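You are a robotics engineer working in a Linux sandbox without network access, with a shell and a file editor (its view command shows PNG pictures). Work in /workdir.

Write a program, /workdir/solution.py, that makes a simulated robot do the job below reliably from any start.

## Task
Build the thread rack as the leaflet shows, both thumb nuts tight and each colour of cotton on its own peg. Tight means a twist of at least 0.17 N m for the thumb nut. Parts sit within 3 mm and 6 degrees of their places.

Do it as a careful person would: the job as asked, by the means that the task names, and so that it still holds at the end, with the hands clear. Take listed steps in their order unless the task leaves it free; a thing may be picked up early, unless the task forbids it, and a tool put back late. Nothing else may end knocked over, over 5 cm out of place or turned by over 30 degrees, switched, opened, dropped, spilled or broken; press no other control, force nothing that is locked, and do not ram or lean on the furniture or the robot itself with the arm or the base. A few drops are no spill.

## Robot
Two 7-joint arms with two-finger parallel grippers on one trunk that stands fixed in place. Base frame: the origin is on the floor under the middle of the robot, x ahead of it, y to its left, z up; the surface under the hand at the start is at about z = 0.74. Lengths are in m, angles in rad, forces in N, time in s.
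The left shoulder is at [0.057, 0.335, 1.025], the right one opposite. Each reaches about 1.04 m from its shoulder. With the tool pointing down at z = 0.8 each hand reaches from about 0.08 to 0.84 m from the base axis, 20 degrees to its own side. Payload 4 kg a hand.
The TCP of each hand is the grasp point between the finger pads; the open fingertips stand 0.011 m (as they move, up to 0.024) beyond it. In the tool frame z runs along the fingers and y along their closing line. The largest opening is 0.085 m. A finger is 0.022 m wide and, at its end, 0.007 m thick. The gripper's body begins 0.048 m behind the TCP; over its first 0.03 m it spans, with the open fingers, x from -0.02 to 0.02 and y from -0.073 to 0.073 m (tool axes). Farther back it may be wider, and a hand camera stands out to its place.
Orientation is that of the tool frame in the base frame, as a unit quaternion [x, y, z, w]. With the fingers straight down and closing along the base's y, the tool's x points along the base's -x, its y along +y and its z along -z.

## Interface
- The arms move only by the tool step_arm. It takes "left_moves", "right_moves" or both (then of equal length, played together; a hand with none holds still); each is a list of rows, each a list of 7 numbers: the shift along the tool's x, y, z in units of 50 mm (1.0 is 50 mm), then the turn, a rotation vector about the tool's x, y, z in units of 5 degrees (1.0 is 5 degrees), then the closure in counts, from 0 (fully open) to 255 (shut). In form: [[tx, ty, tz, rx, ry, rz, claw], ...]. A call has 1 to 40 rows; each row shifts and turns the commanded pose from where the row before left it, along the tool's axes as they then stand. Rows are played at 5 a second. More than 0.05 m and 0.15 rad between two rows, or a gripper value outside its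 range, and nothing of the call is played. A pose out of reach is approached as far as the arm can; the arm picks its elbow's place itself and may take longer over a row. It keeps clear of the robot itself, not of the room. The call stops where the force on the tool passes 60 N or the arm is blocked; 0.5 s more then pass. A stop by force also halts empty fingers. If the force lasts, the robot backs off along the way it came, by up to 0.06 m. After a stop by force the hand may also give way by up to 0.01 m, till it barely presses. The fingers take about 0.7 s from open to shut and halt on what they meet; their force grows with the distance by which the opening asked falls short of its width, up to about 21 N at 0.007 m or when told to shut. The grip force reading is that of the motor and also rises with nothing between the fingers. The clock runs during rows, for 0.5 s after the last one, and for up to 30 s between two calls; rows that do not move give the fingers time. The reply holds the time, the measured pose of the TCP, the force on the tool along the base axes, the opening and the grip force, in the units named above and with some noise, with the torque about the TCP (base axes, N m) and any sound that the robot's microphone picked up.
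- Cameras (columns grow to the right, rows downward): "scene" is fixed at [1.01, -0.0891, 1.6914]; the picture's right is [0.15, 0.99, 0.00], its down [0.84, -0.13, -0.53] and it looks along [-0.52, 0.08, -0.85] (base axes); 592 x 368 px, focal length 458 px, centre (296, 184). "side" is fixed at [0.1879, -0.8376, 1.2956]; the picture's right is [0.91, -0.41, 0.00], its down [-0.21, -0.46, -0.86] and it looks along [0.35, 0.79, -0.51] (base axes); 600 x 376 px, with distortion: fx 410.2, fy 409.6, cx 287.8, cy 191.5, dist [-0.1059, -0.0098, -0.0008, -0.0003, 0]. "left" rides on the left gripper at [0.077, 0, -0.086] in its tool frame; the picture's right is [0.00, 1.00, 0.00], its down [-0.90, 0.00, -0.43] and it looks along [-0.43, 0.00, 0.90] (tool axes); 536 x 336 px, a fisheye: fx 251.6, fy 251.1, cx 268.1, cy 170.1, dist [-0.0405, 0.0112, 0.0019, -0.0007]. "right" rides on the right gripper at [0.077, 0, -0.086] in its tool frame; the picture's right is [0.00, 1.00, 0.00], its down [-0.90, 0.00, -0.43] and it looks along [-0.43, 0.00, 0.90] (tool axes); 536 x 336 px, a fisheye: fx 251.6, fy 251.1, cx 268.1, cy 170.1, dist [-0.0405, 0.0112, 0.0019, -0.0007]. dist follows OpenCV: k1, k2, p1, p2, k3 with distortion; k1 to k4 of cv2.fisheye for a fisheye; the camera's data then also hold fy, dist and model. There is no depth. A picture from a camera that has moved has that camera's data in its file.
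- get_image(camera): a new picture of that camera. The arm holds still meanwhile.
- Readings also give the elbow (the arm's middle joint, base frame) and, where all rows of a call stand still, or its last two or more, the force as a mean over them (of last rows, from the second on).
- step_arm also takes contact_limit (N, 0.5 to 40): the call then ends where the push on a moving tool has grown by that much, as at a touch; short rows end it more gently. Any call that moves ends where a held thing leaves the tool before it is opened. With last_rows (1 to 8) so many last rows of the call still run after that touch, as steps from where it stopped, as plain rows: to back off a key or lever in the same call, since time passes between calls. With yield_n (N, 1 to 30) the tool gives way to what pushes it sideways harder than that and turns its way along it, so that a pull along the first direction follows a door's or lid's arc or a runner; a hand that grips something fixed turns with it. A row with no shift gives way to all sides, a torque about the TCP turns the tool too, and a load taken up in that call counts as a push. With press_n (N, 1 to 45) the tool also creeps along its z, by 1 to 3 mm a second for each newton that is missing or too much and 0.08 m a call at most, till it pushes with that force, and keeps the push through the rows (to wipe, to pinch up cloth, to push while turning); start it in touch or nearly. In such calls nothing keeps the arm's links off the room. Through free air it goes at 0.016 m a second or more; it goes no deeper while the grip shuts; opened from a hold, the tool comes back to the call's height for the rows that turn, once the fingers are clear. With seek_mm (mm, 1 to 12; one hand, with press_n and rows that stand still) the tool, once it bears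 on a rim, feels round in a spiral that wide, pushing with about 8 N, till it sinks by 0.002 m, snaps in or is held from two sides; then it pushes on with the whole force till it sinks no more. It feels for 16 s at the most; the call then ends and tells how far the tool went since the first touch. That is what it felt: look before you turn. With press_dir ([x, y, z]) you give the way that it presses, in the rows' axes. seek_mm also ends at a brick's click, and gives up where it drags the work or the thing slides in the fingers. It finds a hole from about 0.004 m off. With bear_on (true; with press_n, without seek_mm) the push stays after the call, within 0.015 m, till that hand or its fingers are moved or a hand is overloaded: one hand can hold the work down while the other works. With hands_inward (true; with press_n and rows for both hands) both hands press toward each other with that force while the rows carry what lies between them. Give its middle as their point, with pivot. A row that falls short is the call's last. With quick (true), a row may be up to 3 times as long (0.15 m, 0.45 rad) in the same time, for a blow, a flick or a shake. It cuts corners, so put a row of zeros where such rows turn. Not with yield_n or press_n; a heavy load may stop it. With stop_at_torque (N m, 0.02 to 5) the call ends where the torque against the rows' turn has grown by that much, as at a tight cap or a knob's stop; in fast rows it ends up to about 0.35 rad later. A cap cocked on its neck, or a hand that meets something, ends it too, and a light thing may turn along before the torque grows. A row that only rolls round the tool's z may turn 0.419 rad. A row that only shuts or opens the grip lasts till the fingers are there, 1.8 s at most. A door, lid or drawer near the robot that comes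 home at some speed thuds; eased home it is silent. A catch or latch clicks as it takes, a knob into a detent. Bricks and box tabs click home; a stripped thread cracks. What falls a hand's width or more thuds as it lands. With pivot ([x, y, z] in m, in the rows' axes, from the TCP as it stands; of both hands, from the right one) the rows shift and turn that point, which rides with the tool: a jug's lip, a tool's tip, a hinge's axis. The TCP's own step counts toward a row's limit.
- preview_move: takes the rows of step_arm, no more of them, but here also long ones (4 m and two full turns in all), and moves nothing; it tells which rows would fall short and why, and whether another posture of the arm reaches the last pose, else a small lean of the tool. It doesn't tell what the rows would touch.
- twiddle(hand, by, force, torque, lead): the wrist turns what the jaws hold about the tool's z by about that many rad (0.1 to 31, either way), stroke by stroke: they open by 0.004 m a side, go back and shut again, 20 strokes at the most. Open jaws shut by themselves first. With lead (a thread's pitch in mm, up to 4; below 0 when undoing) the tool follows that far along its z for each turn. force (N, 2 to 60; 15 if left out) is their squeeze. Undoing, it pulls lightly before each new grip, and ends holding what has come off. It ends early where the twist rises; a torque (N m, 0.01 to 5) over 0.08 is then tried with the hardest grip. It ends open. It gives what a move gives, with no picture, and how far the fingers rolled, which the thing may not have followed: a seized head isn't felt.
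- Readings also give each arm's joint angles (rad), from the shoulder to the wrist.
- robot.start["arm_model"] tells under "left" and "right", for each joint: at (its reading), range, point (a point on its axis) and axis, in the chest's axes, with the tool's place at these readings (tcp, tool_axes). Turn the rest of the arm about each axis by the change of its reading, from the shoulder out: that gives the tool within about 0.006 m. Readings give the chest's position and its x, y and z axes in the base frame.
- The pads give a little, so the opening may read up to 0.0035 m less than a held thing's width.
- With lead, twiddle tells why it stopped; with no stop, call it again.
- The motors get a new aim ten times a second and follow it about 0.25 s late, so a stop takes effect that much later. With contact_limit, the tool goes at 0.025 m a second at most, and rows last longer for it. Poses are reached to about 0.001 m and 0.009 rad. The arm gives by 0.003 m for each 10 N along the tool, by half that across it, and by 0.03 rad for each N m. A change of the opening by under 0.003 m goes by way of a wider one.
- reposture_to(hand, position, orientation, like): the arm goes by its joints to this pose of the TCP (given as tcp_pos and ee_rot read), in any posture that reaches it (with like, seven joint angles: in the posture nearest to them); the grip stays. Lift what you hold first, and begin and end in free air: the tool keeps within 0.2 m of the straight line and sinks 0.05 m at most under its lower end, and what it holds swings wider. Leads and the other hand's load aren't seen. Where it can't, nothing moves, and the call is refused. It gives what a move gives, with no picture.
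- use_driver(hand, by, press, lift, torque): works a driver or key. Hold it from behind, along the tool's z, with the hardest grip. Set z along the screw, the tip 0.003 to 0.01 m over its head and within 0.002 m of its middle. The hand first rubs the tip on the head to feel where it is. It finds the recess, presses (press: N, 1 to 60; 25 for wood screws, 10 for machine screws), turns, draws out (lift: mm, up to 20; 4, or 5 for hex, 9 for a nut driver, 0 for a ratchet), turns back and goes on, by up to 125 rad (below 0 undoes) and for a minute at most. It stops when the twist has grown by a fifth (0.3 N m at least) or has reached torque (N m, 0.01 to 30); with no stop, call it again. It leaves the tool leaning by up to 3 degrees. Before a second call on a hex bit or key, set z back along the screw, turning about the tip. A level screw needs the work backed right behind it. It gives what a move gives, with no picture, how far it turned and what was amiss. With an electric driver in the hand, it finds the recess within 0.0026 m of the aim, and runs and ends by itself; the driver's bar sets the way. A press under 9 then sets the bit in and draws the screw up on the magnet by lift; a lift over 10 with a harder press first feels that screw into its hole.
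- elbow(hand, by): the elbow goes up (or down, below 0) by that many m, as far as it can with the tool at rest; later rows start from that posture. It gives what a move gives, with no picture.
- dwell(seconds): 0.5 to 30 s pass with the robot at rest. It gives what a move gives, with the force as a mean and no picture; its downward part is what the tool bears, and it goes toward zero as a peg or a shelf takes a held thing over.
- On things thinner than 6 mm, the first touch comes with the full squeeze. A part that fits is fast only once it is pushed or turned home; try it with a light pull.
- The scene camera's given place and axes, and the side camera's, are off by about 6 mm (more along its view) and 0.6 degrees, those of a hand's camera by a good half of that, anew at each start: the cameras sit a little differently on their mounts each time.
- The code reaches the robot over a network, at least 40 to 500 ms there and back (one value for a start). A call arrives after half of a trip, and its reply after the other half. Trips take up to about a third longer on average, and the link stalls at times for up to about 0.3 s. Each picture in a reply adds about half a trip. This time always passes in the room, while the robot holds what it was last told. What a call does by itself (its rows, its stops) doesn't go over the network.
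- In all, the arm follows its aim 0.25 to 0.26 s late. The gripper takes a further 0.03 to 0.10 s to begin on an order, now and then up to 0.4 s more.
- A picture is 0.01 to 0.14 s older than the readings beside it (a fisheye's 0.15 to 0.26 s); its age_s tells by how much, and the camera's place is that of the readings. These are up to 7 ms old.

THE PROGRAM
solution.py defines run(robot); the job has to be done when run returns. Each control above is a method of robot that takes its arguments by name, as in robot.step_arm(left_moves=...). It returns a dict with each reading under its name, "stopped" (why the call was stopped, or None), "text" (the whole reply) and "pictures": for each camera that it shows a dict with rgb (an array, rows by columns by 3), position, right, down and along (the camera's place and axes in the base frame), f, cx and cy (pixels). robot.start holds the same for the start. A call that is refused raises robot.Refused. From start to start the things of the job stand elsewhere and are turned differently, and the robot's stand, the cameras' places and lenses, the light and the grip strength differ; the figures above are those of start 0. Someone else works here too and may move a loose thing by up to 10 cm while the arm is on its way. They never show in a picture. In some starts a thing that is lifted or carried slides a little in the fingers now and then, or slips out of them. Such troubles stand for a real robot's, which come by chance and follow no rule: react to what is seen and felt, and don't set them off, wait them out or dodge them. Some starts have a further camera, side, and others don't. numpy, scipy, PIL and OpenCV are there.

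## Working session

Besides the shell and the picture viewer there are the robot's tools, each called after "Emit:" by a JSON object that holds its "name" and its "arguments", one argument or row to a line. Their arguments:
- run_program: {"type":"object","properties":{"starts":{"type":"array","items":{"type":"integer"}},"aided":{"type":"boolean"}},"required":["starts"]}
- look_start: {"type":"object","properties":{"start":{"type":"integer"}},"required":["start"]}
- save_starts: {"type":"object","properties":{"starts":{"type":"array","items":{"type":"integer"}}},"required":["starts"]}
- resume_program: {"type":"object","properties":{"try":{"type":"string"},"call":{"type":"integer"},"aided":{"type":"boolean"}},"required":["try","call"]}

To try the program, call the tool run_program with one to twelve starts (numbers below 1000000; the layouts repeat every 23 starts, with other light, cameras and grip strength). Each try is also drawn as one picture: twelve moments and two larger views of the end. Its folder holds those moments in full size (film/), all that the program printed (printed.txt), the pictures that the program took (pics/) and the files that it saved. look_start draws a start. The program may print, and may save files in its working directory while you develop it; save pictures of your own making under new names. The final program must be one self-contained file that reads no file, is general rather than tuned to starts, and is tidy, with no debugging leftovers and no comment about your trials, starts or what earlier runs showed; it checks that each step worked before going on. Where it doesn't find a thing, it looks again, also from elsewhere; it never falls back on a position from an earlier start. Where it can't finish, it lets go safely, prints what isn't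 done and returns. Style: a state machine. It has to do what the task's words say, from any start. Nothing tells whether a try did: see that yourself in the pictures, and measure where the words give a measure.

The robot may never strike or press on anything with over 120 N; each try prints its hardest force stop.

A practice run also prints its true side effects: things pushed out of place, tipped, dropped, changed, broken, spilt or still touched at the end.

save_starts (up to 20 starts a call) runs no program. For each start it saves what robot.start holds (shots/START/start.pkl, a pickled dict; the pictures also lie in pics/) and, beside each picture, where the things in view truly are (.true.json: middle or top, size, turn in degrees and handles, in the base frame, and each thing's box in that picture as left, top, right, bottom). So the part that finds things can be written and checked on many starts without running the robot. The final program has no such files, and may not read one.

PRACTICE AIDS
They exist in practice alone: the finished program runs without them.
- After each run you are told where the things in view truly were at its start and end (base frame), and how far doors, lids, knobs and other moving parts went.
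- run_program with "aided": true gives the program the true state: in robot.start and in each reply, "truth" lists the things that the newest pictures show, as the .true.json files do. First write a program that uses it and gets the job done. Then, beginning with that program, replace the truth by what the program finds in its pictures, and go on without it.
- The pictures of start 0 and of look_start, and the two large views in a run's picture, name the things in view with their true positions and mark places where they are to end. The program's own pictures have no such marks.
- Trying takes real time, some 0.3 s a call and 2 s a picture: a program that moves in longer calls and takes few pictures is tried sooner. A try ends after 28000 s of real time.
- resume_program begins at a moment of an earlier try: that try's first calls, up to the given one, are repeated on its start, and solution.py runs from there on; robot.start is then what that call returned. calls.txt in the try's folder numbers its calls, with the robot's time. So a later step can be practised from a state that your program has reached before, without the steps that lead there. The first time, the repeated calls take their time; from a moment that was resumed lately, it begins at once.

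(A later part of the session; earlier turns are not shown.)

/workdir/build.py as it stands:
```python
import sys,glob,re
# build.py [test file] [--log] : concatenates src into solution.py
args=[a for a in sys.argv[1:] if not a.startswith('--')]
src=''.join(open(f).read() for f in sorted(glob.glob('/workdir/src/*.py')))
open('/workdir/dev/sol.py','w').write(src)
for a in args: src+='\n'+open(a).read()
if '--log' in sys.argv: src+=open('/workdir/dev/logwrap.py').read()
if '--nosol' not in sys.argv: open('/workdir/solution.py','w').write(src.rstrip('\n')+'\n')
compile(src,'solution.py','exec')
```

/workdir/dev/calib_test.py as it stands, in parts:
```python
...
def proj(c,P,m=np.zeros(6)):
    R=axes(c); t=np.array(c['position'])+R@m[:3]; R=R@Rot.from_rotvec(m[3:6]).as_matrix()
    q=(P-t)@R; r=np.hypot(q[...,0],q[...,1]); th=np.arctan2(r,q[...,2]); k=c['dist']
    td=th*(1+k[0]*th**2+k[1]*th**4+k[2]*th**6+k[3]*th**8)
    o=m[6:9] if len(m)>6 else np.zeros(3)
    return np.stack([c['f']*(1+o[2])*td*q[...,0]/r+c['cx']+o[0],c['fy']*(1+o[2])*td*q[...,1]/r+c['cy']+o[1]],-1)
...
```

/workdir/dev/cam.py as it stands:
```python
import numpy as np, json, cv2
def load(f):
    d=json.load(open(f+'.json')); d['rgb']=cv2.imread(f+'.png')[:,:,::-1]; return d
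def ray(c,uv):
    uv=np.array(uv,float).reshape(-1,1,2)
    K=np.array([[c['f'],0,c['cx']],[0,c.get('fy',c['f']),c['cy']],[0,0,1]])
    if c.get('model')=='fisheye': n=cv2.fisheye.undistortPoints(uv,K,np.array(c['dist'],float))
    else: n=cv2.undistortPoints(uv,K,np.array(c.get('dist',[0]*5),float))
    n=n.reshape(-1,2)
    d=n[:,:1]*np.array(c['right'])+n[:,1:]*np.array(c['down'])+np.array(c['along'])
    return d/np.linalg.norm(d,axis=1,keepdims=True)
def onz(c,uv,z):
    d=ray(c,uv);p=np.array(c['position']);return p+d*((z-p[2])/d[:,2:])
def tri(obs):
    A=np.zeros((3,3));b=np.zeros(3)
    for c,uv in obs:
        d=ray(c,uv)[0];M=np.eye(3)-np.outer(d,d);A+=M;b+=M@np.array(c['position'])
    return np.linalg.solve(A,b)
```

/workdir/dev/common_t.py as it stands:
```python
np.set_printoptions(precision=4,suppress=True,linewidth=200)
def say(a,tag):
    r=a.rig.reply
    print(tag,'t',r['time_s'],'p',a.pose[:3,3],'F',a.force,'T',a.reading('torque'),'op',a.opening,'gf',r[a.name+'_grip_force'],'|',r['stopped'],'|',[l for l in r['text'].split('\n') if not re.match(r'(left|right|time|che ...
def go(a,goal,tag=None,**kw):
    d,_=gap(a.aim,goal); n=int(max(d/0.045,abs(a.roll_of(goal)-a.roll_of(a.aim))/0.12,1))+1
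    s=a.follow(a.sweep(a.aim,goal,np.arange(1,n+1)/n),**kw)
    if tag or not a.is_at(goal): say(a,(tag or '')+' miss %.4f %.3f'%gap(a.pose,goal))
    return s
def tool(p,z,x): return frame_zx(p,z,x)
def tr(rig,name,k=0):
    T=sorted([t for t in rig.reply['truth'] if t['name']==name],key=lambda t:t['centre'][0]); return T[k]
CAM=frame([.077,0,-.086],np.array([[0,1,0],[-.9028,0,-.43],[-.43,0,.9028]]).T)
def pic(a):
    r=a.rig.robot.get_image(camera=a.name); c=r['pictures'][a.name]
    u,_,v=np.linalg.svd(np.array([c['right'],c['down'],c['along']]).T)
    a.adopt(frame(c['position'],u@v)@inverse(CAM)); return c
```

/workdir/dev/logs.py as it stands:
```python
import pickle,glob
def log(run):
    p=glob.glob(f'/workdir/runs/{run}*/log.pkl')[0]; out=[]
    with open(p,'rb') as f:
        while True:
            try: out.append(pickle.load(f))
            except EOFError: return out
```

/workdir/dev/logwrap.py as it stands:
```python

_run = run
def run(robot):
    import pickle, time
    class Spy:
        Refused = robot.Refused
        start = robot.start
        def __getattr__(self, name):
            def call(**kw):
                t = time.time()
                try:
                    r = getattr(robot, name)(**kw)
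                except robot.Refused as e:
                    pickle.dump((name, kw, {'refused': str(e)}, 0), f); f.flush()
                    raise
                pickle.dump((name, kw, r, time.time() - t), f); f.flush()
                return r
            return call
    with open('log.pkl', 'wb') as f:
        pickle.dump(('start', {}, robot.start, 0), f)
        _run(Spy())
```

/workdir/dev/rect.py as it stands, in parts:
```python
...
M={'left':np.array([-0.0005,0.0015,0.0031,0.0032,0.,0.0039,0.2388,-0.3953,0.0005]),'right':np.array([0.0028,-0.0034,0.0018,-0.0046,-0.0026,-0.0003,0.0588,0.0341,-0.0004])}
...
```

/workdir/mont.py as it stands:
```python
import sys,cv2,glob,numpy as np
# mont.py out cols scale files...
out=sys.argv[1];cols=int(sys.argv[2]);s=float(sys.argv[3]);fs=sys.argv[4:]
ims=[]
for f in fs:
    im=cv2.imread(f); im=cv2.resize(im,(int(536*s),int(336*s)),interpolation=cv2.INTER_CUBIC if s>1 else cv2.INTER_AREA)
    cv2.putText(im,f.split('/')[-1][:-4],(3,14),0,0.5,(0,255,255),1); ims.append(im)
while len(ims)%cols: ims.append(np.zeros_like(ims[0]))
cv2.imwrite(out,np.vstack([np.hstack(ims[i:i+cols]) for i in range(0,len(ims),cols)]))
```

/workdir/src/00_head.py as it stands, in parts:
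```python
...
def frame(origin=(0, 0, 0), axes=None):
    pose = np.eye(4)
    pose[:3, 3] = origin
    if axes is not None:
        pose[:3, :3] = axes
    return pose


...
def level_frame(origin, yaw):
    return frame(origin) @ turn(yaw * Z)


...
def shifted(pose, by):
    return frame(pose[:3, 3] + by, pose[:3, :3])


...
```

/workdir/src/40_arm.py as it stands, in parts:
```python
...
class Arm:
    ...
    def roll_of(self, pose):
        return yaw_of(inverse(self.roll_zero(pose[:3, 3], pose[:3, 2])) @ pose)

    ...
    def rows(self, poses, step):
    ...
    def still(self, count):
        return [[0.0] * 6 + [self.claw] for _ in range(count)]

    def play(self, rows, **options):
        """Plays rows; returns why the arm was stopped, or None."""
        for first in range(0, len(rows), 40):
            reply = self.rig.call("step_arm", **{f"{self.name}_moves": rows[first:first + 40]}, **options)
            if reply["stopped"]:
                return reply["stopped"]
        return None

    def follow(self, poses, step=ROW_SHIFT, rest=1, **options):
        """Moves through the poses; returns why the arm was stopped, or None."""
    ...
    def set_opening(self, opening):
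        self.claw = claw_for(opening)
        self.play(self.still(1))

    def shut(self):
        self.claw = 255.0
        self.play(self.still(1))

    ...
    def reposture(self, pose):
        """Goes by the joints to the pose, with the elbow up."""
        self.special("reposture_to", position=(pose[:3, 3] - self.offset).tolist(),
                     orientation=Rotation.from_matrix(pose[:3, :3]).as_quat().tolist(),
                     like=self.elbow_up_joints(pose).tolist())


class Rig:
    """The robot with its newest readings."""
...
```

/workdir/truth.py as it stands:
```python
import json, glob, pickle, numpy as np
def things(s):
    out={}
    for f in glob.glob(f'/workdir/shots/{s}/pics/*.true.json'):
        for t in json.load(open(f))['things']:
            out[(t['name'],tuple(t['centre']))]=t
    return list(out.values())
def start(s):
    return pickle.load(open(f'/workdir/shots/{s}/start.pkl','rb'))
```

View /workdir/v/m.png

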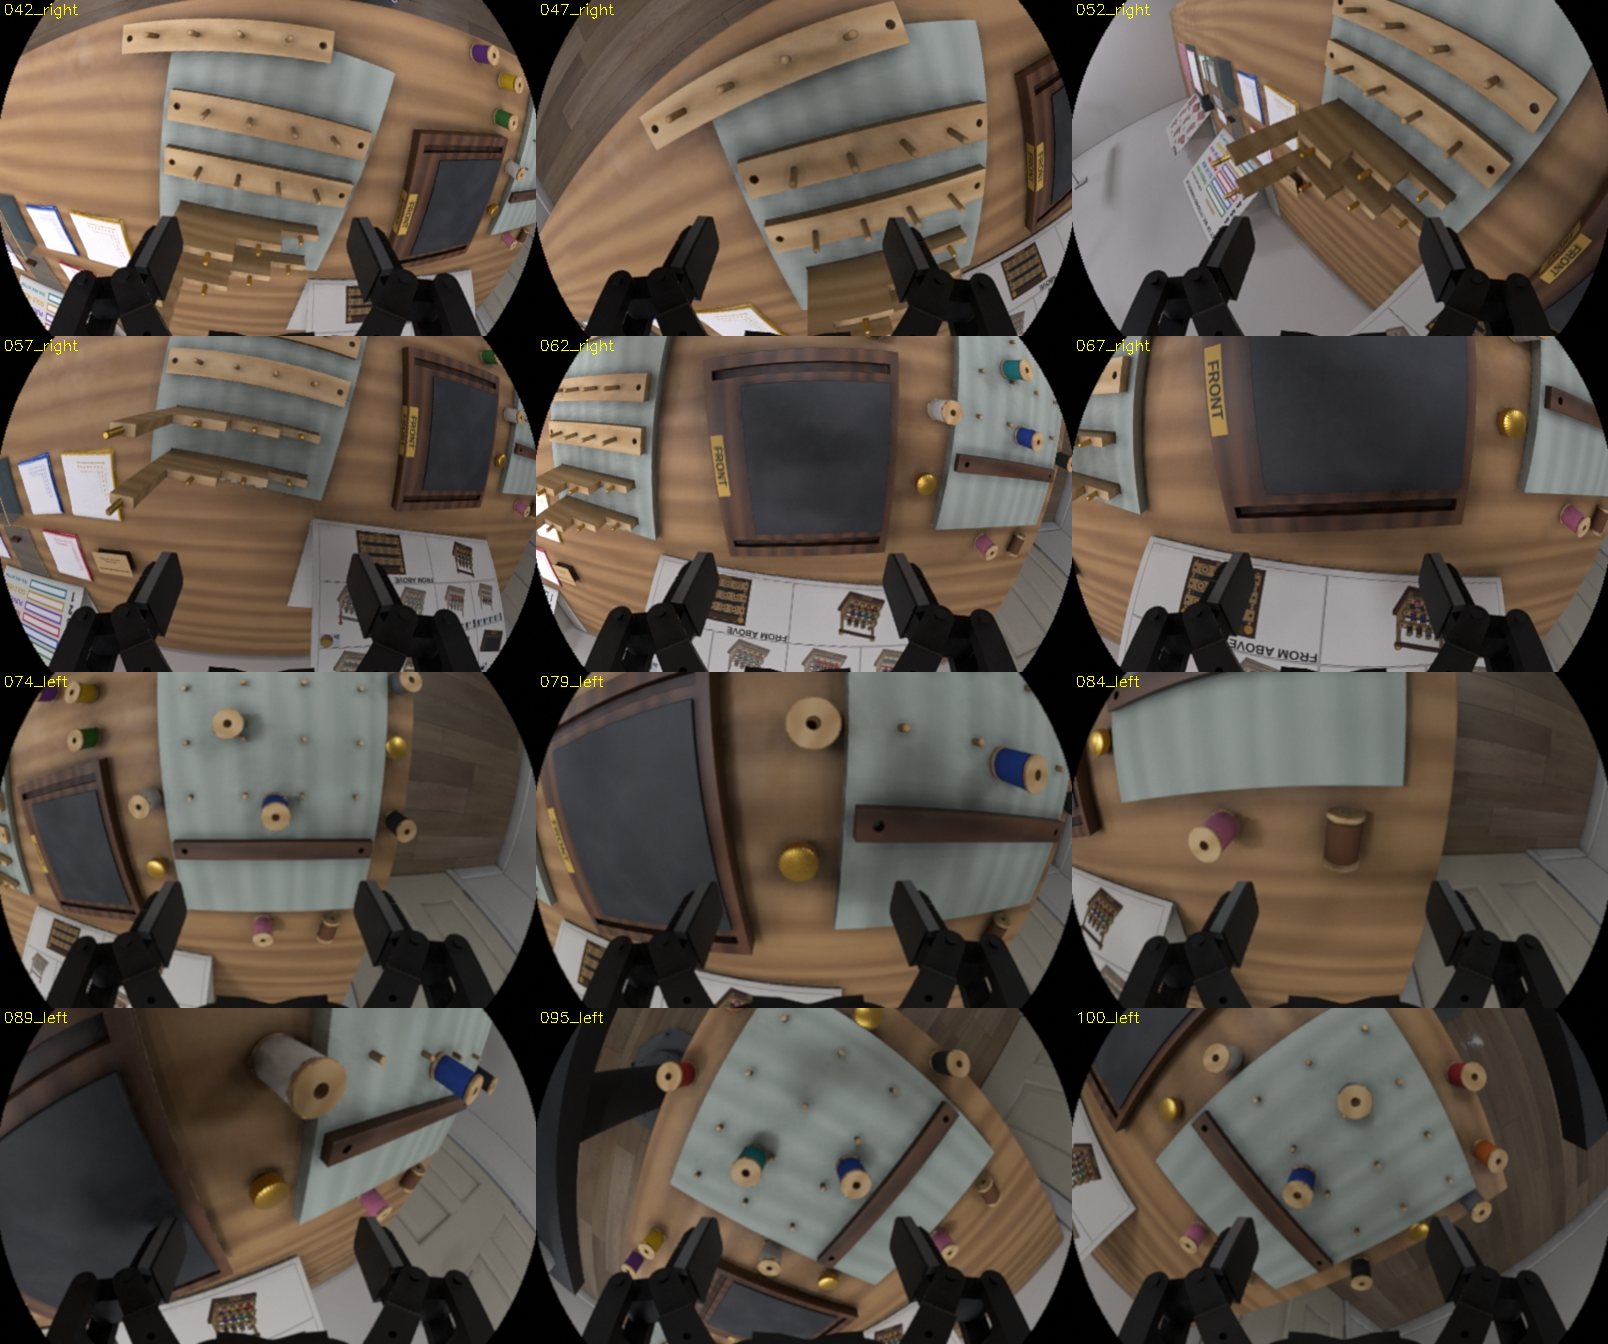

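```bash
cd /workdir && cat dev/calib_test.py | head -60; cat > dev/q1.py <<'E'
import sys; sys.path.insert(0,'/workdir/dev')
from rect import *
def ortho(name,z,xr,yr,s=3,gain=1.3):
    c=load(f'runs/006_start0/pics/'+name); m=M[name.split('_')[1]]
    a=np.arange(xr[0]*s,xr[1]*s)/s; b=np.arange(yr[1]*s,yr[0]*s,-1)/s
    A,B=np.meshgrid(a,b); P=np.stack([A/1000,B/1000,np.full_like(A,z)],-1)
    uv=proj(c,P,m).astype(np.float32)
    im=cv2.remap(np.ascontiguousarray(c['rgb'][...,::-1]),uv[...,0],uv[...,1],cv2.INTER_CUBIC)
    g=cv2.cvtColor(im,cv2.COLOR_BGR2GRAY).astype(np.float32)
    d=cv2.GaussianBlur(g,(0,0),6*s)-cv2.GaussianBlur(g,(0,0),2*s)
    from scipy import ndimage
    mx=(d==ndimage.maximum_filter(d,15*s))&(d>28)
    print(name,[(round(A[i,j],1),round(B[i,j],1),int(d[i,j])) for i,j in zip(*np.nonzero(mx))])
    return im
np.set_printoptions(legacy='1.25')
ims=[ortho(n,0.766,(350,640),(-500,-180)) for n in ['042_right','045_right']]
cv2.imwrite('v/a.png',np.hstack(ims))
E
python3 dev/q1.py; python3 -c "
from truth import *
for t in things(0): print(t['name'],t['centre'],t['yaw'],t['tilt'])"
```

```text
import sys,glob,re; sys.path.insert(0,'/workdir'); sys.path.insert(0,'/workdir/dev')
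from cam import *; from truth import *
from scipy.spatial.transform import Rotation as Rot
from scipy.optimize import least_squares
from scipy import ndimage as ni
np.set_printoptions(precision=4,suppress=True,linewidth=200)
C=np.array([[0,1,0],[-.9028,0,-.43],[-.43,0,.9028]]).T
def axes(c):
    R=np.array([c['right'],c['down'],c['along']]).T; u,_,v=np.linalg.svd(R); return u@v
def proj(c,P,m=np.zeros(6)):
    R=axes(c); t=np.array(c['position'])+R@m[:3]; R=R@Rot.from_rotvec(m[3:6]).as_matrix()
    q=(P-t)@R; r=np.hypot(q[...,0],q[...,1]); th=np.arctan2(r,q[...,2]); k=c['dist']
    td=th*(1+k[0]*th**2+k[1]*th**4+k[2]*th**6+k[3]*th**8)
    o=m[6:9] if len(m)>6 else np.zeros(3)
    return np.stack([c['f']*(1+o[2])*td*q[...,0]/r+c['cx']+o[0],c['fy']*(1+o[2])*td*q[...,1]/r+c['cy']+o[1]],-1)
def hole(c,P,m):
    g=np.arange(-40,41)*0.00025; X,Y=np.meshgrid(g,g)
    for it in range(3):
        uv=proj(c,np.stack([P[0]+X,P[1]+Y,P[2]+0*X],-1),m).astype(np.float32)
        if uv.min()<2 or uv[...,0].max()>534 or uv[...,1].max()>334: return None
        im=cv2.remap(c['rgb'][...,0].astype(np.float32),uv[...,0],uv[...,1],cv2.INTER_CUBIC)
        rr=np.hypot(X,Y)
        if it==0:
            s=ni.gaussian_filter(im,8)-ni.gaussian_filter(im,20); s[rr>0.007]=1e9; i=np.argmin(s); P=P+[X.flat[i],Y.flat[i],0]; continue
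        hi=np.median(im[(rr>0.006)&(rr<0.009)]); lo=np.percentile(im[rr<0.003],70)
        if hi<90 or lo>0.6*hi or np.std(im[(rr>0.007)&(rr<0.009)])>12: return None
        w=np.clip((hi-im)/(hi-lo)*3-1,0,1)*(rr<0.006)
        P=P+[(w*X).sum()/w.sum(),(w*Y).sum()/w.sum(),0]
    return proj(c,P,m),np.sqrt(w.sum()/np.pi)*0.25
if __name__=='__main__':
  reels=[t for t in things(0) if 'reel' in t['name'] and t['tilt']==0]
  P0=np.array([t['centre'] for t in reels])+[0,0,0.02]
  for hand in ('left','right'):
    cs=[load(f[:-4]) for f in sorted(glob.glob(f'runs/006_start0/pics/*_{hand}.png'))]
    m=np.zeros(9)
    for rep in range(2):
        obs=[]
        for i,c in enumerate(cs):
            for j,P in enumerate(P0):
                if np.linalg.norm(P-c['position'])>0.36: continue
                h=hole(c,P,m)
                if h: obs.append((i,j,h[0],h[1]))
        def res(x):
            P=P0+x[9:].reshape(-1,3)
            return np.concatenate([np.concatenate([proj(cs[i],P[j],x[:9])-uv for i,j,uv,_ in obs]),x[9:]*(20 if hand=='left' else 500),x[6:9]*[0.2,0.2,30]])
        r=least_squares(res,np.zeros(9+P0.size),loss='soft_l1',f_scale=0.3,x_scale='jac'); m=r.x[:9]
    e=r.fun[:2*len(obs)].reshape(-1,2)
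    print(hand,len(obs),'mount',m,'rms',e.std(0),'hole r',np.median([o[3] for o in obs]))
    print((r.x[9:].reshape(-1,3)*1000).round(1).T)
    for i in range(len(cs)):
        k=[n for n,o in enumerate(obs) if o[0]==i]
        if k: print(i,len(k),e[k].mean(0).round(2),e[k].std(0).round(2))
042_right [(628.7, -180.0, 32), (350.0, -206.0, 33), (610.0, -215.7, 30), (509.0, -228.0, 61), (553.3, -237.0, 31), (573.0, -242.3, 56), (350.0, -254.0, 58), (502.7, -259.3, 32), (406.7, -262.3, 28), (567.0, -274.7, 30), (405.0, -276.3, 63), (537.3, -309.7, 28), (557.3, -318.3, 33), (530.7, -339.0, 28), (483.0, -347.0, 32), (528.7, -348.0, 28), (397.0, -353.0, 34), (547.7, -362.0, 46), (524.7, -366.0, 33), (473.3, -391.3, 45), (518.7, -393.7, 38), (391.7, -399.0, 48), (516.3, -404.0, 39), (350.0, -404.3, 70), (538.0, -406.0, 51), (512.7, -420.3, 45), (465.0, -424.3, 80), (409.3, -430.7, 39), (583.3, -434.3, 32), (509.3, -435.0, 50), (350.0, -437.7, 28), (529.0, -438.7, 80), (386.7, -444.0, 56), (609.0, -451.3, 35), (383.7, -476.3, 85), (627.7, -488.7, 35)]
045_right [(350.0, -220.0, 34), (508.7, -228.0, 47), (552.7, -236.0, 31), (572.7, -242.7, 60), (350.0, -252.0, 32), (547.7, -258.3, 28), (502.0, -260.3, 29), (616.7, -269.0, 29), (566.7, -275.3, 37), (404.3, -276.7, 54), (591.0, -298.3, 44), (385.7, -304.3, 28), (493.0, -304.7, 33), (535.3, -313.3, 34), (557.0, -319.3, 44), (531.7, -330.3, 36), (403.7, -342.0, 32), (482.7, -348.7, 40), (459.7, -357.3, 30), (525.0, -359.7, 36), (547.0, -363.0, 47), (519.0, -386.7, 38), (453.0, -387.3, 30), (472.3, -392.0, 43), (421.3, -396.3, 36), (516.3, -398.3, 39), (476.7, -403.3, 35), (537.3, -407.0, 49), (513.3, -411.7, 39), (446.7, -414.7, 35), (549.7, -421.3, 34), (464.3, -424.7, 77), (580.3, -430.3, 28), (508.7, -433.3, 47), (528.7, -439.3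, 71), (435.0, -462.3, 34), (440.7, -499.7, 35)]
rack base [0.608, -0.041, 0.753] 2.0 0
red cotton reel [0.36, 0.251, 0.76] 168.0 0
orange cotton reel [0.368, 0.342, 0.76] -61.0 0
yellow cotton reel [0.396, 0.031, 0.76] 21.0 0
pink cotton reel [0.726, 0.242, 0.76] 141.0 0
green cotton reel [0.455, 0.033, 0.76] -75.0 0
teal cotton reel [0.466, 0.216, 0.776] -62.0 0
blue cotton reel [0.55, 0.256, 0.776] -29.0 0
purple cotton reel [0.371, -0.044, 0.76] -147.0 0
white cotton reel [0.541, 0.114, 0.76] 15.0 0
grey cotton reel [0.405, 0.391, 0.76] 1.0 0
brown cotton reel [0.734, 0.336, 0.753] 84.0 90
black cotton reel [0.57, 0.403, 0.76] 166.0 0
dark tie bar [0.6, 0.255, 0.761] -90.0 0
stepped side [0.612, -0.353, 0.836] 167.0 0
stepped side [0.667, -0.365, 0.836] 167.0 0
```

```bash
cd /workdir && cat > dev/t2.py <<'E'
def tpose(t): return level_frame([*t['centre'][:2],t['foot_top_z'][0]],np.radians(t['yaw']))
def best(a,poses):
    return min(poses,key=lambda ps:max(abs(a.roll_of(p)) for p in ps))
def run(robot):
    rig=Rig(robot); L,R=rig.arms
    B=tpose(tr(rig,'rack base')); S=[tpose(tr(rig,'stepped side',k)) for k in (0,1)]
    print(tr(rig,'stepped side'))
    go(L,tool([0.35,0.45,1.1],-Z,Y))
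    R.reposture(tool([0.45,-0.3,1.1],-Z,-Y)); pic(R)
    for k,sx in ((0,0.1),(1,-0.1)):
        D=B@frame([sx,0,0.010])
        g,d=best(R,[(S[k]@tool([0,-0.014,0.047],-Z,s*Y),D@tool([0,-0.014,0.047],-Z,s*Y)) for s in (1,-1)])
        R.set_opening(0.035)
        go(R,shifted(g,0.17*Z),'above'); pic(R)
        R.follow([shifted(g,0.02*Z)]); R.follow([g],contact_limit=6); say(R,'at grasp')
        R.shut(); say(R,'shut'); pic(R)
        R.follow([shifted(g,0.02*Z)],contact_limit=20); say(R,'lift')
        R.follow([shifted(g,0.21*Z)]); say(R,'lifted'); pic(R); print(rig.reply.get('truth') and [t for t in rig.reply['truth'] if 'side' in t['name']])
        go(R,shifted(d,0.21*Z),'over'); R.follow([shifted(d,0.02*Z)],rest=3); say(R,'near'); pic(R); print(d[:3,3],[t for t in rig.reply['truth'] if 'side' in t['name']])
        R.follow([shifted(d,-0.008*Z)],contact_limit=4); say(R,'down')
        R.follow([R.aim],rest=3); say(R,'rest')
        if k==0:
            for v in (0.002*B[:3,0],-0.002*B[:3,0],0.002*B[:3,1],-0.002*B[:3,1]):
                R.play(R.rows([shifted(R.aim,v)],1)+R.still(3)); say(R,'play %s'%v)
                R.play(R.rows([shifted(R.aim,-v)],1)+R.still(3))
            R.aim=R.pose
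        R.follow([R.aim],rest=8,press_n=15); say(R,'press15')
        R.follow([R.aim],rest=8,press_n=30); say(R,'press30')
        print([t for t in rig.reply['truth'] if 'side' in t['name']])
        R.follow([shifted(R.aim,0.006*Z)],rest=3,contact_limit=35); say(R,'pull')
        print([t for t in rig.reply['truth'] if 'side' in t['name'] or 'base' in t['name']])
        R.follow([shifted(R.aim,-0.008*Z)],contact_limit=10); say(R,'down again')
        R.set_opening(0.035); say(R,'open'); R.follow([shifted(R.aim,0.2*Z)]); pic(R)
        print([t for t in rig.reply['truth'] if 'side' in t['name'] or 'base' in t['name']])
E
python3 build.py dev/common_t.py dev/t2.py --log
```

```text
(no output)
```

Emit:
{"name": "run_program", "arguments": {
  "starts": [0],
  "aided": true
}}

```text
start 0: the program ran to its end; ended at 132 s after 56 calls; force stops 0; side effects: none; picture: runs/009_start0/film.png
truly, at the start (base frame, m): rack base middle [0.608, -0.041, 0.753], turned 2.0 degrees; red cotton reel middle [0.36, 0.251, 0.76], turned 168.0 degrees; orange cotton reel middle [0.368, 0.342, 0.76], turned -61.0 degrees; yellow cotton reel middle [0.396, 0.031, 0.76], turned 21.0 degrees; pink cotton reel middle [0.726, 0.242, 0.76], turned 141.0 degrees; green cotton reel middle [0.455, 0.033, 0.76], turned -75.0 degrees; teal cotton reel middle [0.466, 0.216, 0.776], turned -62.0 degrees; blue cotton reel middle [0.55, 0.256, 0.776], turned -29.0 degrees; purple cotton reel middle [0.371, -0.044, 0.76], turned -147.0 degrees; white cotton reel middle [0.541, 0.114, 0.76], turned 15.0 degrees; grey cotton reel middle [0.405, 0.391, 0.76], turned 1.0 degrees; brown cotton reel middle [0.734, 0.336, 0.753], turned 84.0 degrees; black cotton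 reel middle [0.57, 0.403, 0.76], turned 166.0 degrees; dark tie bar middle [0.6, 0.255, 0.761], turned -90.0 degrees; stepped side middle [0.612, -0.353, 0.836], turned 167.0 degrees; stepped side middle [0.667, -0.365, 0.836], turned 167.0 degrees
truly, at the end (base frame, m): rack base middle [0.611, -0.043, 0.753], turned 4.0 degrees; red cotton reel middle [0.36, 0.251, 0.76], turned 168.0 degrees; orange cotton reel middle [0.368, 0.342, 0.76], turned -61.0 degrees; yellow cotton reel middle [0.396, 0.031, 0.76], turned 21.0 degrees; pink cotton reel middle [0.726, 0.242, 0.76], turned 141.0 degrees; green cotton reel middle [0.455, 0.033, 0.76], turned -75.0 degrees; teal cotton reel middle [0.466, 0.216, 0.776], turned -62.0 degrees; blue cotton reel middle [0.55, 0.256, 0.776], turned -29.0 degrees; purple cotton reel middle [0.371, -0.044, 0.76], turned -147.0 degrees; white cotton reel middle [0.541, 0.114, 0.76], turned 15.0 degrees; grey cotton reel middle [0.405, 0.391, 0.76], turned 1.0 degrees; brown cotton reel middle [0.734, 0.336, 0.753], turned 84.0 degrees; black cotton reel middle [0.57, 0.403, 0.76], turned 166.0 degrees; dark tie bar middle [0.6, 0.255, 0.761], turned -90.0 degrees; stepped side middle [0.711, -0.034, 0.842], turned 4.0 degrees; stepped side middle [0.598, -0.023, 0.771], turned -52.0 degrees
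de', 'centre': [0.711, -0.034, 0.842], 'size': [0.01, 0.18, 0.181], 'yaw': 4.0, 'tilt': 0, 'foot_top_z': [0.752, 0.933]}, {'name': 'stepped side', 'centre': [0.507, -0.034, 0.859], 'size': [0.01, 0.18, 0.181], 'yaw': 2.0, 'tilt': 5, 'foot_top_z': [0.762, 0.957]}]
down t 116.8 p [ 0.5073 -0.0559  0.8226] F [0.9 0.3 0. ] T [0.15 0.02 0.01] op 0.0098 gf 20.9 | stopped in row 1 (right hand): the force on the tool changed by as much as was asked; the commanded pose now lies on the row's line, as far along as the tool got | ["stopped in row 1 (right hand): the force on the tool changed by as much as was asked; the commanded pose now lies on the row's line, as far along as the tool got"]
rest t 118.5 p [ 0.507  -0.056   0.8233] F [0.31 0.86 2.23] T [ 0.37  0.01 -0.02] op 0.0098 gf 20.5 | None | []
press15 t 121.3 p [ 0.5081 -0.0568  0.8199] F [-1.46 -3.38 11.81] T [1.25 0.15 0.12] op 0.0098 gf 21.0 | None | []
press30 t 124.1 p [ 0.5103 -0.0566  0.8146] F [-2.54 -7.11 25.2 ] T [2.6  0.33 0.28] op 0.0102 gf 21.0 | None | []
[{'name': 'stepped side', 'centre': [0.711, -0.034, 0.843], 'size': [0.01, 0.18, 0.181], 'yaw': 4.0, 'tilt': 0, 'foot_top_z': [0.752, 0.933]}, {'name': 'stepped side', 'centre': [0.51, -0.039, 0.853], 'size': [0.01, 0.18, 0.181], 'yaw': 3.0, 'tilt': 0, 'foot_top_z': [0.762, 0.944]}]
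pull t 125.9 p [ 0.5102 -0.0549  0.8165] F [-2.14 -4.88 21.92] T [2.07 0.19 0.24] op 0.0102 gf 21.1 | None | []
[{'name': 'rack base', 'centre': [0.611, -0.043, 0.753], 'size': [0.24, 0.2, 0.026], 'yaw': 4.0, 'tilt': 0, 'foot_top_z': [0.74, 0.766]}, {'name': 'stepped side', 'centre': [0.711, -0.034, 0.842], 'size': [0.01, 0.18, 0.181], 'yaw': 4.0, 'tilt': 0, 'foot_top_z': [0.752, 0.933]}, {'name': 'stepped side', 'centre': [0.51, -0.036, 0.855], 'size': [0.01, 0.18, 0.181], 'yaw': 3.0, 'tilt': 1, 'foot_top_z': [0.762, 0.947]}]
down again t 127.3 p [ 0.5105 -0.0557  0.8142] F [-2.8 -5.9 29.7] T [2.7  0.29 0.29] op 0.0102 gf 20.9 | None | []
open t 128.7 p [ 0.5059 -0.057   0.7945] F [-0.19 -2.6   9.23] T [0.05 0.03 0.03] op 0.0347 gf 0.1 | None | []
[{'name': 'rack base', 'centre': [0.611, -0.043, 0.753], 'size': [0.24, 0.2, 0.026], 'yaw': 4.0, 'tilt': 0, 'foot_top_z': [0.74, 0.766]}, {'name': 'stepped side', 'centre': [0.711, -0.034, 0.842], 'size': [0.01, 0.18, 0.181], 'yaw': 4.0, 'tilt': 0, 'foot_top_z': [0.752, 0.933]}, {'name': 'stepped side', 'centre': [0.598, -0.023, 0.771], 'size': [0.01, 0.18, 0.181], 'yaw': -52.0, 'tilt': 90, 'foot_top_z': [0.766, 0.776]}]
```

```bash
cd /workdir && sed -i 's/,r\[.stopped.\],.|.,\[l for l in r\[.text.\].split(.\\n.) if not re.match(r.(left|right|time|chest)\[_ \].,l)\])/,[l[:200] for l in r["text"].split("\\n") if not re.match(r"(left|right|time|chest)[_ ]",l)])/' dev/common_t.py; grep -n "print(tag" dev/common_t.py; cut -c1-330 runs/009_start0/printed.txt | head -42; ls runs/009_start0/pics/*.png
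```

```text
4:    print(tag,'t',r['time_s'],'p',a.pose[:3,3],'F',a.force,'T',a.reading('torque'),'op',a.opening,'gf',r[a.name+'_grip_force'],'|',[l[:200] for l in r["text"].split("\n") if not re.match(r"(left|right|time|chest)[_ ]",l)])
{'name': 'stepped side', 'centre': [0.612, -0.353, 0.836], 'size': [0.01, 0.18, 0.181], 'yaw': 167.0, 'tilt': 0, 'foot_top_z': [0.746, 0.927]}
above miss 0.0014 0.008 t 25.5 p [ 0.6156 -0.34    0.9642] F [0.6 0.7 0.6] T [ 0.    0.   -0.01] op 0.0347 gf 0.0 | None | []
at grasp t 30.1 p [ 0.6165 -0.3381  0.7933] F [0.6 0.9 0. ] T [-0.05  0.   -0.01] op 0.0347 gf 0.1 | None | []
shut t 31.6 p [ 0.6163 -0.3379  0.7935] F [-0.42  0.22 -0.09] T [-0.06  0.01  0.01] op 0.0098 gf 21.0 | None | []
lift t 34.3 p [ 0.6158 -0.3405  0.8132] F [-0.2 -0.3 -0.7] T [ 0.02 -0.03 -0.01] op 0.0098 gf 21.1 | None | []
lifted t 36.5 p [ 0.6157 -0.3398  1.0017] F [ 0.4  0.7 -0.4] T [ 0.04 -0.01  0.02] op 0.0098 gf 20.9 | None | []
[{'name': 'stepped side', 'centre': [0.61, -0.364, 1.053], 'size': [0.01, 0.18, 0.181], 'yaw': 167.0, 'tilt': 6, 'foot_top_z': [0.954, 1.152]}, {'name': 'stepped side', 'centre': [0.667, -0.366, 0.836], 'size': [0.01, 0.18, 0.181], 'yaw': 167.0, 'tilt': 0, 'foot_top_z': [0.746, 0.927]}]
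over miss 0.0429 0.486 t 43.2 p [ 0.6934 -0.0917  1.0067] F [ 0.2 -0.1 -1.3] T [-0.05  0.   -0.01] op 0.0098 gf 20.9 | None | []
near t 46.0 p [ 0.7083 -0.0534  0.8149] F [ 0.09 -0.09 -1.43] T [-0.04 -0.01 -0.01] op 0.0098 gf 20.7 | None | []
[ 0.7084 -0.0515  0.797 ] [{'name': 'stepped side', 'centre': [0.707, -0.028, 0.866], 'size': [0.01, 0.18, 0.181], 'yaw': 2.0, 'tilt': 6, 'foot_top_z': [0.768, 0.965]}, {'name': 'stepped side', 'centre': [0.667, -0.366, 0.836], 'size': [0.01, 0.18, 0.181], 'yaw': 167.0, 'tilt': 0, 'foot_top_z': [0.746, 0.927]}]
down t 48.7 p [ 0.7082 -0.0541  0.7989] F [ 0.8 -0.6 -0.8] T [-0.01 -0.04 -0.09] op 0.0098 gf 20.6 | stopped in row 1 (right hand): the force on the tool changed by as much as was asked; the commanded pose now lies on the row's line, as far along as the tool got | ["stopped in row 1 (right hand): the force on the tool changed by
rest t 50.4 p [ 0.7085 -0.054   0.799 ] F [-0.14 -1.85 -0.2 ] T [-0.01 -0.03  0.01] op 0.0098 gf 20.5 | None | []
play [0.002  0.0001 0.    ] t 52.2 p [ 0.7091 -0.0539  0.7992] F [-0.68 -2.56 -0.4 ] T [-0.1   0.02  0.05] op 0.0098 gf 20.1 | None | []
play [-0.002  -0.0001 -0.    ] t 55.7 p [ 0.7078 -0.0539  0.8001] F [ 4.32 -1.67 -3.24] T [-0.2  -0.18 -0.06] op 0.0098 gf 21.1 | None | []
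play [-0.0001  0.002   0.    ] t 59.2 p [ 0.7081 -0.0537  0.8005] F [ 1.33 -4.87 -0.37] T [-0.17 -0.05 -0.04] op 0.0098 gf 21.0 | None | []
play [ 0.0001 -0.002  -0.    ] t 62.7 p [ 0.708  -0.0538  0.8006] F [ 2.67 -1.18 -2.38] T [-0.17 -0.1  -0.07] op 0.0098 gf 20.9 | None | []
press15 t 67.3 p [ 0.7088 -0.0549  0.7947] F [-4.21 -7.82 10.45] T [0.98 0.24 0.02] op 0.0098 gf 21.1 | None | []
press30 t 70.0 p [ 0.7128 -0.0546  0.7869] F [ -7.42 -12.59  23.04] T [2.29 0.38 0.52] op 0.0104 gf 20.6 | None | []
[{'name': 'stepped side', 'centre': [0.711, -0.034, 0.843], 'size': [0.01, 0.18, 0.181], 'yaw': 4.0, 'tilt': 0, 'foot_top_z': [0.752, 0.934]}, {'name': 'stepped side', 'centre': [0.667, -0.366, 0.836], 'size': [0.01, 0.18, 0.181], 'yaw': 167.0, 'tilt': 0, 'foot_top_z': [0.746, 0.927]}]
pull t 71.8 p [ 0.7128 -0.0545  0.7875] F [ -5.77 -13.35  21.48] T [2.13 0.37 0.58] op 0.0104 gf 20.7 | None | []
[{'name': 'rack base', 'centre': [0.611, -0.042, 0.753], 'size': [0.24, 0.2, 0.026], 'yaw': 4.0, 'tilt': 0, 'foot_top_z': [0.74, 0.766]}, {'name': 'stepped side', 'centre': [0.711, -0.033, 0.844], 'size': [0.01, 0.18, 0.181], 'yaw': 4.0, 'tilt': 1, 'foot_top_z': [0.752, 0.936]}, {'name': 'stepped side', 'centre': [0.667, -0.366,
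down again t 73.3 p [ 0.7134 -0.0544  0.7866] F [ -6.8 -14.8  29.4] T [2.15 0.42 0.6 ] op 0.0109 gf 21.2 | None | []
open t 79.2 p [ 0.7153 -0.053   0.7833] F [-0.66 -8.6  25.48] T [0.89 0.09 0.08] op 0.0367 gf 2.6 | None | []
[{'name': 'rack base', 'centre': [0.611, -0.043, 0.753], 'size': [0.24, 0.2, 0.026], 'yaw': 5.0, 'tilt': 0, 'foot_top_z': [0.74, 0.766]}, {'name': 'stepped side', 'centre': [0.711, -0.034, 0.842], 'size': [0.01, 0.18, 0.181], 'yaw': 4.0, 'tilt': 0, 'foot_top_z': [0.752, 0.933]}, {'name': 'stepped side', 'centre': [0.667, -0.366,
above miss 0.0046 0.009 t 89.5 p [ 0.6693 -0.3541  0.9666] F [-0.9 -0.5 -0.5] T [ 0.02 -0.01  0.  ] op 0.0345 gf 0.0 | None | []
at grasp t 94.1 p [ 0.6699 -0.3534  0.7937] F [ 0.5  0.7 -0.3] T [-0.05  0.03  0.03] op 0.0345 gf 0.1 | None | []
shut t 95.7 p [ 0.67   -0.3533  0.7938] F [0.39 0.24 0.2 ] T [-0.04  0.    0.04] op 0.0098 gf 20.7 | None | []
lift t 98.5 p [ 0.6707 -0.3531  0.8139] F [-0.5 -0.4 -0.3] T [ 0.14 -0.05  0.  ] op 0.0098 gf 21.1 | None | []
lifted t 100.7 p [ 0.6683 -0.3518  1.0044] F [ 0.8  0.1 -2. ] T [0.03 0.05 0.02] op 0.0098 gf 21.2 | None | []
[{'name': 'stepped side', 'centre': [0.711, -0.034, 0.842], 'size': [0.01, 0.18, 0.181], 'yaw': 4.0, 'tilt': 0, 'foot_top_z': [0.752, 0.933]}, {'name': 'stepped side', 'centre': [0.663, -0.372, 1.041], 'size': [0.01, 0.18, 0.181], 'yaw': 167.0, 'tilt': 6, 'foot_top_z': [0.941, 1.141]}]
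over miss 0.0034 0.008 t 112.1 p [ 0.5096 -0.0556  1.0084] F [ 0.3  0.3 -0.5] T [-0.08  0.02  0.01] op 0.0098 gf 21.0 | None | []
near t 114.6 p [ 0.5079 -0.0553  0.8221] F [-0.6   0.11  3.5 ] T [0.54 0.04 0.08] op 0.0098 gf 20.2 | None | []
[ 0.5085 -0.0585  0.797 ] [{'name': 'stepped side', 'centre': [0.711, -0.034, 0.842], 'size': [0.01, 0.18, 0.181], 'yaw': 4.0, 'tilt': 0, 'foot_top_z': [0.752, 0.933]}, {'name': 'stepped side', 'centre': [0.507, -0.034, 0.859], 'size': [0.01, 0.18, 0.181], 'yaw': 2.0, 'tilt': 5, 'foot_top_z': [0.762, 0.957]}]
down t 116.8 p [ 0.5073 -0.0559  0.8226] F [0.9 0.3 0. ] T [0.15 0.02 0.01] op 0.0098 gf 20.9 | stopped in row 1 (right hand): the force on the tool changed by as much as was asked; the commanded pose now lies on the row's line, as far along as the tool got | ["stopped in row 1 (right hand): the force on the tool changed by as m
rest t 118.5 p [ 0.507  -0.056   0.8233] F [0.31 0.86 2.23] T [ 0.37  0.01 -0.02] op 0.0098 gf 20.5 | None | []
press15 t 121.3 p [ 0.5081 -0.0568  0.8199] F [-1.46 -3.38 11.81] T [1.25 0.15 0.12] op 0.0098 gf 21.0 | None | []
press30 t 124.1 p [ 0.5103 -0.0566  0.8146] F [-2.54 -7.11 25.2 ] T [2.6  0.33 0.28] op 0.0102 gf 21.0 | None | []
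[{'name': 'stepped side', 'centre': [0.711, -0.034, 0.843], 'size': [0.01, 0.18, 0.181], 'yaw': 4.0, 'tilt': 0, 'foot_top_z': [0.752, 0.933]}, {'name': 'stepped side', 'centre': [0.51, -0.039, 0.853], 'size': [0.01, 0.18, 0.181], 'yaw': 3.0, 'tilt': 0, 'foot_top_z': [0.762, 0.944]}]
pull t 125.9 p [ 0.5102 -0.0549  0.8165] F [-2.14 -4.88 21.92] T [2.07 0.19 0.24] op 0.0102 gf 21.1 | None | []
[{'name': 'rack base', 'centre': [0.611, -0.043, 0.753], 'size': [0.24, 0.2, 0.026], 'yaw': 4.0, 'tilt': 0, 'foot_top_z': [0.74, 0.766]}, {'name': 'stepped side', 'centre': [0.711, -0.034, 0.842], 'size': [0.01, 0.18, 0.181], 'yaw': 4.0, 'tilt': 0, 'foot_top_z': [0.752, 0.933]}, {'name': 'stepped side', 'centre': [0.51, -0.036, 
down again t 127.3 p [ 0.5105 -0.0557  0.8142] F [-2.8 -5.9 29.7] T [2.7  0.29 0.29] op 0.0102 gf 20.9 | None | []
open t 128.7 p [ 0.5059 -0.057   0.7945] F [-0.19 -2.6   9.23] T [0.05 0.03 0.03] op 0.0347 gf 0.1 | None | []
runs/009_start0/pics/000_left.png
runs/009_start0/pics/000_right.png
runs/009_start0/pics/000_scene.png
runs/009_start0/pics/000_side.png
runs/009_start0/pics/005_right.png
runs/009_start0/pics/008_right.png
runs/009_start0/pics/013_right.png
runs/009_start0/pics/017_right.png
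runs/009_start0/pics/021_right.png
runs/009_start0/pics/044_right.png
runs/009_start0/pics/048_right.png
runs/009_start0/pics/053_right.png
runs/009_start0/pics/056_right.png
runs/009_start0/pics/062_right.png
runs/009_start0/pics/074_right.png
```

```bash
cd /workdir && python3 mont.py v/m.png 3 1 runs/009_start0/pics/0{08,13,17,21,44,53,56,62,74}_right.png; python3 - <<'E'
import sys; sys.path.insert(0,'dev')
from logs import *
import numpy as np
from scipy.spatial.transform import Rotation as R
np.set_printoptions(precision=3,suppress=True,linewidth=200)
for i,(n,kw,r,t) in enumerate(log('009')):
    if 'right_ee_rot' in r:
        s=[t for t in r.get('truth',[]) if 'side' in t['name']]
        print(i,n,r['right_tcp_pos'],R.from_quat(r['right_ee_rot']).as_matrix()[:,2],[(t['centre'],t['tilt'],t['foot_top_z']) for t in s])
E
```

```text
0 start [0.5226, -0.1491, 0.9936] [ 0.  0. -1.] [([0.612, -0.353, 0.836], 0, [0.746, 0.927]), ([0.667, -0.365, 0.836], 0, [0.746, 0.927])]
1 step_arm [0.5226, -0.1491, 0.9936] [ 0.  0. -1.] [([0.612, -0.353, 0.836], 0, [0.746, 0.927]), ([0.667, -0.365, 0.836], 0, [0.746, 0.927])]
2 reposture_to [0.4498, -0.2996, 1.0999] [-0.003 -0.003 -1.   ] [([0.612, -0.353, 0.836], 0, [0.746, 0.927]), ([0.667, -0.365, 0.836], 0, [0.746, 0.927])]
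4 step_arm [0.4497, -0.2996, 1.1] [-0.001 -0.004 -1.   ] [([0.612, -0.353, 0.836], 0, [0.746, 0.927]), ([0.667, -0.365, 0.836], 0, [0.746, 0.927])]
5 step_arm [0.6155, -0.3398, 0.9643] [-0.001  0.002 -1.   ] [([0.612, -0.353, 0.836], 0, [0.746, 0.927]), ([0.667, -0.365, 0.836], 0, [0.746, 0.927])]
7 step_arm [0.6174, -0.339, 0.8151] [-0.002 -0.001 -1.   ] [([0.61, -0.358, 0.841], 3, [0.746, 0.936]), ([0.667, -0.365, 0.836], 0, [0.746, 0.927])]
8 step_arm [0.6168, -0.338, 0.793] [-0.003  0.    -1.   ] [([0.61, -0.362, 0.845], 6, [0.746, 0.943]), ([0.667, -0.365, 0.836], 0, [0.746, 0.927])]
9 step_arm [0.6166, -0.3378, 0.7932] [-0.002 -0.001 -1.   ] [([0.611, -0.362, 0.845], 5, [0.746, 0.943]), ([0.667, -0.366, 0.836], 0, [0.746, 0.927])]
11 step_arm [0.6159, -0.34, 0.8133] [ 0.     0.003 -1.   ] [([0.61, -0.365, 0.865], 6, [0.766, 0.964]), ([0.667, -0.366, 0.836], 0, [0.746, 0.927])]
12 step_arm [0.6158, -0.3393, 1.0018] [ 0.     0.003 -1.   ] [([0.61, -0.364, 1.053], 6, [0.954, 1.152]), ([0.667, -0.366, 0.836], 0, [0.746, 0.927])]
14 step_arm [0.6933, -0.0914, 1.0069] [ 0.01  -0.001 -1.   ] [([0.704, -0.069, 1.058], 5, [0.96, 1.157]), ([0.667, -0.366, 0.836], 0, [0.746, 0.927])]
15 step_arm [0.7082, -0.0531, 0.8151] [-0.001  0.001 -1.   ] [([0.707, -0.028, 0.866], 6, [0.768, 0.965]), ([0.667, -0.366, 0.836], 0, [0.746, 0.927])]
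17 step_arm [0.7082, -0.0533, 0.7992] [-0.     0.003 -1.   ] [([0.707, -0.028, 0.851], 5, [0.752, 0.949]), ([0.667, -0.366, 0.836], 0, [0.746, 0.927])]
18 step_arm [0.7085, -0.0532, 0.7993] [-0.001  0.001 -1.   ] [([0.708, -0.028, 0.851], 5, [0.752, 0.949]), ([0.667, -0.366, 0.836], 0, [0.746, 0.927])]
19 step_arm [0.7091, -0.0531, 0.7995] [-0.004 -0.002 -1.   ] [([0.708, -0.028, 0.851], 6, [0.752, 0.95]), ([0.667, -0.366, 0.836], 0, [0.746, 0.927])]
20 step_arm [0.7085, -0.053, 0.7999] [-0.001 -0.004 -1.   ] [([0.708, -0.028, 0.851], 6, [0.752, 0.95]), ([0.667, -0.366, 0.836], 0, [0.746, 0.927])]
21 step_arm [0.7078, -0.0531, 0.8004] [ 0.006 -0.006 -1.   ] [([0.706, -0.028, 0.852], 6, [0.752, 0.951]), ([0.667, -0.366, 0.836], 0, [0.746, 0.927])]
22 step_arm [0.7081, -0.053, 0.8007] [ 0.    -0.003 -1.   ] [([0.707, -0.027, 0.852], 6, [0.753, 0.951]), ([0.667, -0.366, 0.836], 0, [0.746, 0.927])]
23 step_arm [0.7081, -0.0529, 0.8008] [ 0.001 -0.004 -1.   ] [([0.707, -0.027, 0.852], 6, [0.753, 0.952]), ([0.667, -0.366, 0.836], 0, [0.746, 0.927])]
24 step_arm [0.7082, -0.053, 0.8007] [ 0.    -0.003 -1.   ] [([0.707, -0.027, 0.852], 6, [0.753, 0.951]), ([0.667, -0.366, 0.836], 0, [0.746, 0.927])]
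25 step_arm [0.708, -0.053, 0.8009] [ 0.001 -0.001 -1.   ] [([0.707, -0.028, 0.852], 6, [0.753, 0.952]), ([0.667, -0.366, 0.836], 0, [0.746, 0.927])]
26 step_arm [0.7082, -0.053, 0.8012] [ 0.001 -0.001 -1.   ] [([0.707, -0.027, 0.852], 6, [0.753, 0.952]), ([0.667, -0.366, 0.836], 0, [0.746, 0.927])]
27 step_arm [0.7088, -0.0541, 0.795] [-0.001  0.034 -0.999] [([0.708, -0.031, 0.848], 3, [0.752, 0.943]), ([0.667, -0.366, 0.836], 0, [0.746, 0.927])]
28 step_arm [0.7128, -0.0538, 0.7872] [ 0.006  0.079 -0.997] [([0.711, -0.034, 0.843], 0, [0.752, 0.934]), ([0.667, -0.366, 0.836], 0, [0.746, 0.927])]
29 step_arm [0.7128, -0.0537, 0.7878] [ 0.005  0.069 -0.998] [([0.711, -0.033, 0.844], 1, [0.752, 0.936]), ([0.667, -0.366, 0.836], 0, [0.746, 0.927])]
30 step_arm [0.7134, -0.0536, 0.7869] [ 0.009  0.074 -0.997] [([0.712, -0.033, 0.843], 1, [0.752, 0.935]), ([0.667, -0.366, 0.836], 0, [0.746, 0.927])]
31 step_arm [0.7153, -0.0522, 0.7836] [ 0.022  0.034 -0.999] [([0.713, -0.029, 0.848], 4, [0.752, 0.944]), ([0.667, -0.366, 0.836], 0, [0.746, 0.927])]
32 step_arm [0.7078, -0.0402, 0.9092] [ 0.001  0.007 -1.   ] [([0.711, -0.034, 0.842], 0, [0.752, 0.933]), ([0.667, -0.366, 0.836], 0, [0.746, 0.927])]
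34 step_arm [0.708, -0.0406, 0.9092] [ 0.001  0.007 -1.   ] [([0.711, -0.034, 0.842], 0, [0.752, 0.933]), ([0.667, -0.366, 0.836], 0, [0.746, 0.927])]
35 step_arm [0.6691, -0.3529, 0.9666] [ 0.006  0.002 -1.   ] [([0.711, -0.034, 0.842], 0, [0.752, 0.933]), ([0.667, -0.366, 0.836], 0, [0.746, 0.927])]
37 step_arm [0.6693, -0.3533, 0.8121] [ 0.     0.003 -1.   ] [([0.711, -0.034, 0.842], 0, [0.752, 0.933]), ([0.666, -0.374, 0.844], 5, [0.746, 0.942])]
38 step_arm [0.6699, -0.3532, 0.7941] [ 0.  0. -1.] [([0.711, -0.034, 0.842], 0, [0.752, 0.933]), ([0.665, -0.377, 0.847], 7, [0.746, 0.947])]
39 step_arm [0.67, -0.3531, 0.7942] [ 0.001 -0.002 -1.   ] [([0.711, -0.034, 0.842], 0, [0.752, 0.933]), ([0.665, -0.376, 0.846], 7, [0.746, 0.947])]
41 step_arm [0.6706, -0.3525, 0.8141] [ 0.001 -0.004 -1.   ] [([0.711, -0.034, 0.842], 0, [0.752, 0.933]), ([0.666, -0.373, 0.85], 6, [0.751, 0.95])]
42 step_arm [0.6682, -0.3512, 1.0046] [-0.003 -0.002 -1.   ] [([0.711, -0.034, 0.842], 0, [0.752, 0.933]), ([0.663, -0.372, 1.041], 6, [0.941, 1.141])]
44 step_arm [0.5181, -0.0746, 1.0077] [-0.004 -0.001 -1.   ] [([0.711, -0.034, 0.842], 0, [0.752, 0.933]), ([0.523, -0.053, 1.044], 7, [0.943, 1.144])]
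45 step_arm [0.5096, -0.0553, 1.0088] [-0.     0.003 -1.   ] [([0.711, -0.034, 0.842], 0, [0.752, 0.933]), ([0.509, -0.034, 1.045], 6, [0.945, 1.145])]
46 step_arm [0.5079, -0.055, 0.8225] [ 0.001  0.016 -1.   ] [([0.711, -0.034, 0.842], 0, [0.752, 0.933]), ([0.507, -0.034, 0.859], 5, [0.762, 0.957])]
48 step_arm [0.5077, -0.0554, 0.8226] [-0.     0.017 -1.   ] [([0.711, -0.034, 0.842], 0, [0.752, 0.933]), ([0.507, -0.035, 0.86], 5, [0.762, 0.957])]
49 step_arm [0.5074, -0.0555, 0.8233] [-0.004  0.01  -1.   ] [([0.711, -0.034, 0.842], 0, [0.752, 0.933]), ([0.507, -0.035, 0.86], 5, [0.762, 0.958])]
50 step_arm [0.5085, -0.0563, 0.8199] [ 0.001  0.038 -0.999] [([0.711, -0.034, 0.842], 0, [0.752, 0.933]), ([0.508, -0.037, 0.857], 3, [0.762, 0.953])]
51 step_arm [0.5107, -0.0561, 0.8146] [ 0.007  0.082 -0.997] [([0.711, -0.034, 0.843], 0, [0.752, 0.933]), ([0.51, -0.039, 0.853], 0, [0.762, 0.944])]
52 step_arm [0.5106, -0.0544, 0.8165] [ 0.004  0.065 -0.998] [([0.711, -0.034, 0.842], 0, [0.752, 0.933]), ([0.51, -0.036, 0.855], 1, [0.762, 0.947])]
53 step_arm [0.5109, -0.0552, 0.8142] [ 0.008  0.086 -0.996] [([0.711, -0.034, 0.843], 0, [0.752, 0.933]), ([0.51, -0.038, 0.853], 0, [0.762, 0.943])]
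54 step_arm [0.5063, -0.0565, 0.7945] [-0.006 -0.    -1.   ] [([0.711, -0.034, 0.842], 0, [0.752, 0.933]), ([0.508, -0.026, 0.853], 1, [0.762, 0.944])]
55 step_arm [0.5067, -0.0388, 0.9954] [-0.001 -0.004 -1.   ] [([0.711, -0.034, 0.842], 0, [0.752, 0.933]), ([0.598, -0.023, 0.771], 90, [0.766, 0.776])]
```

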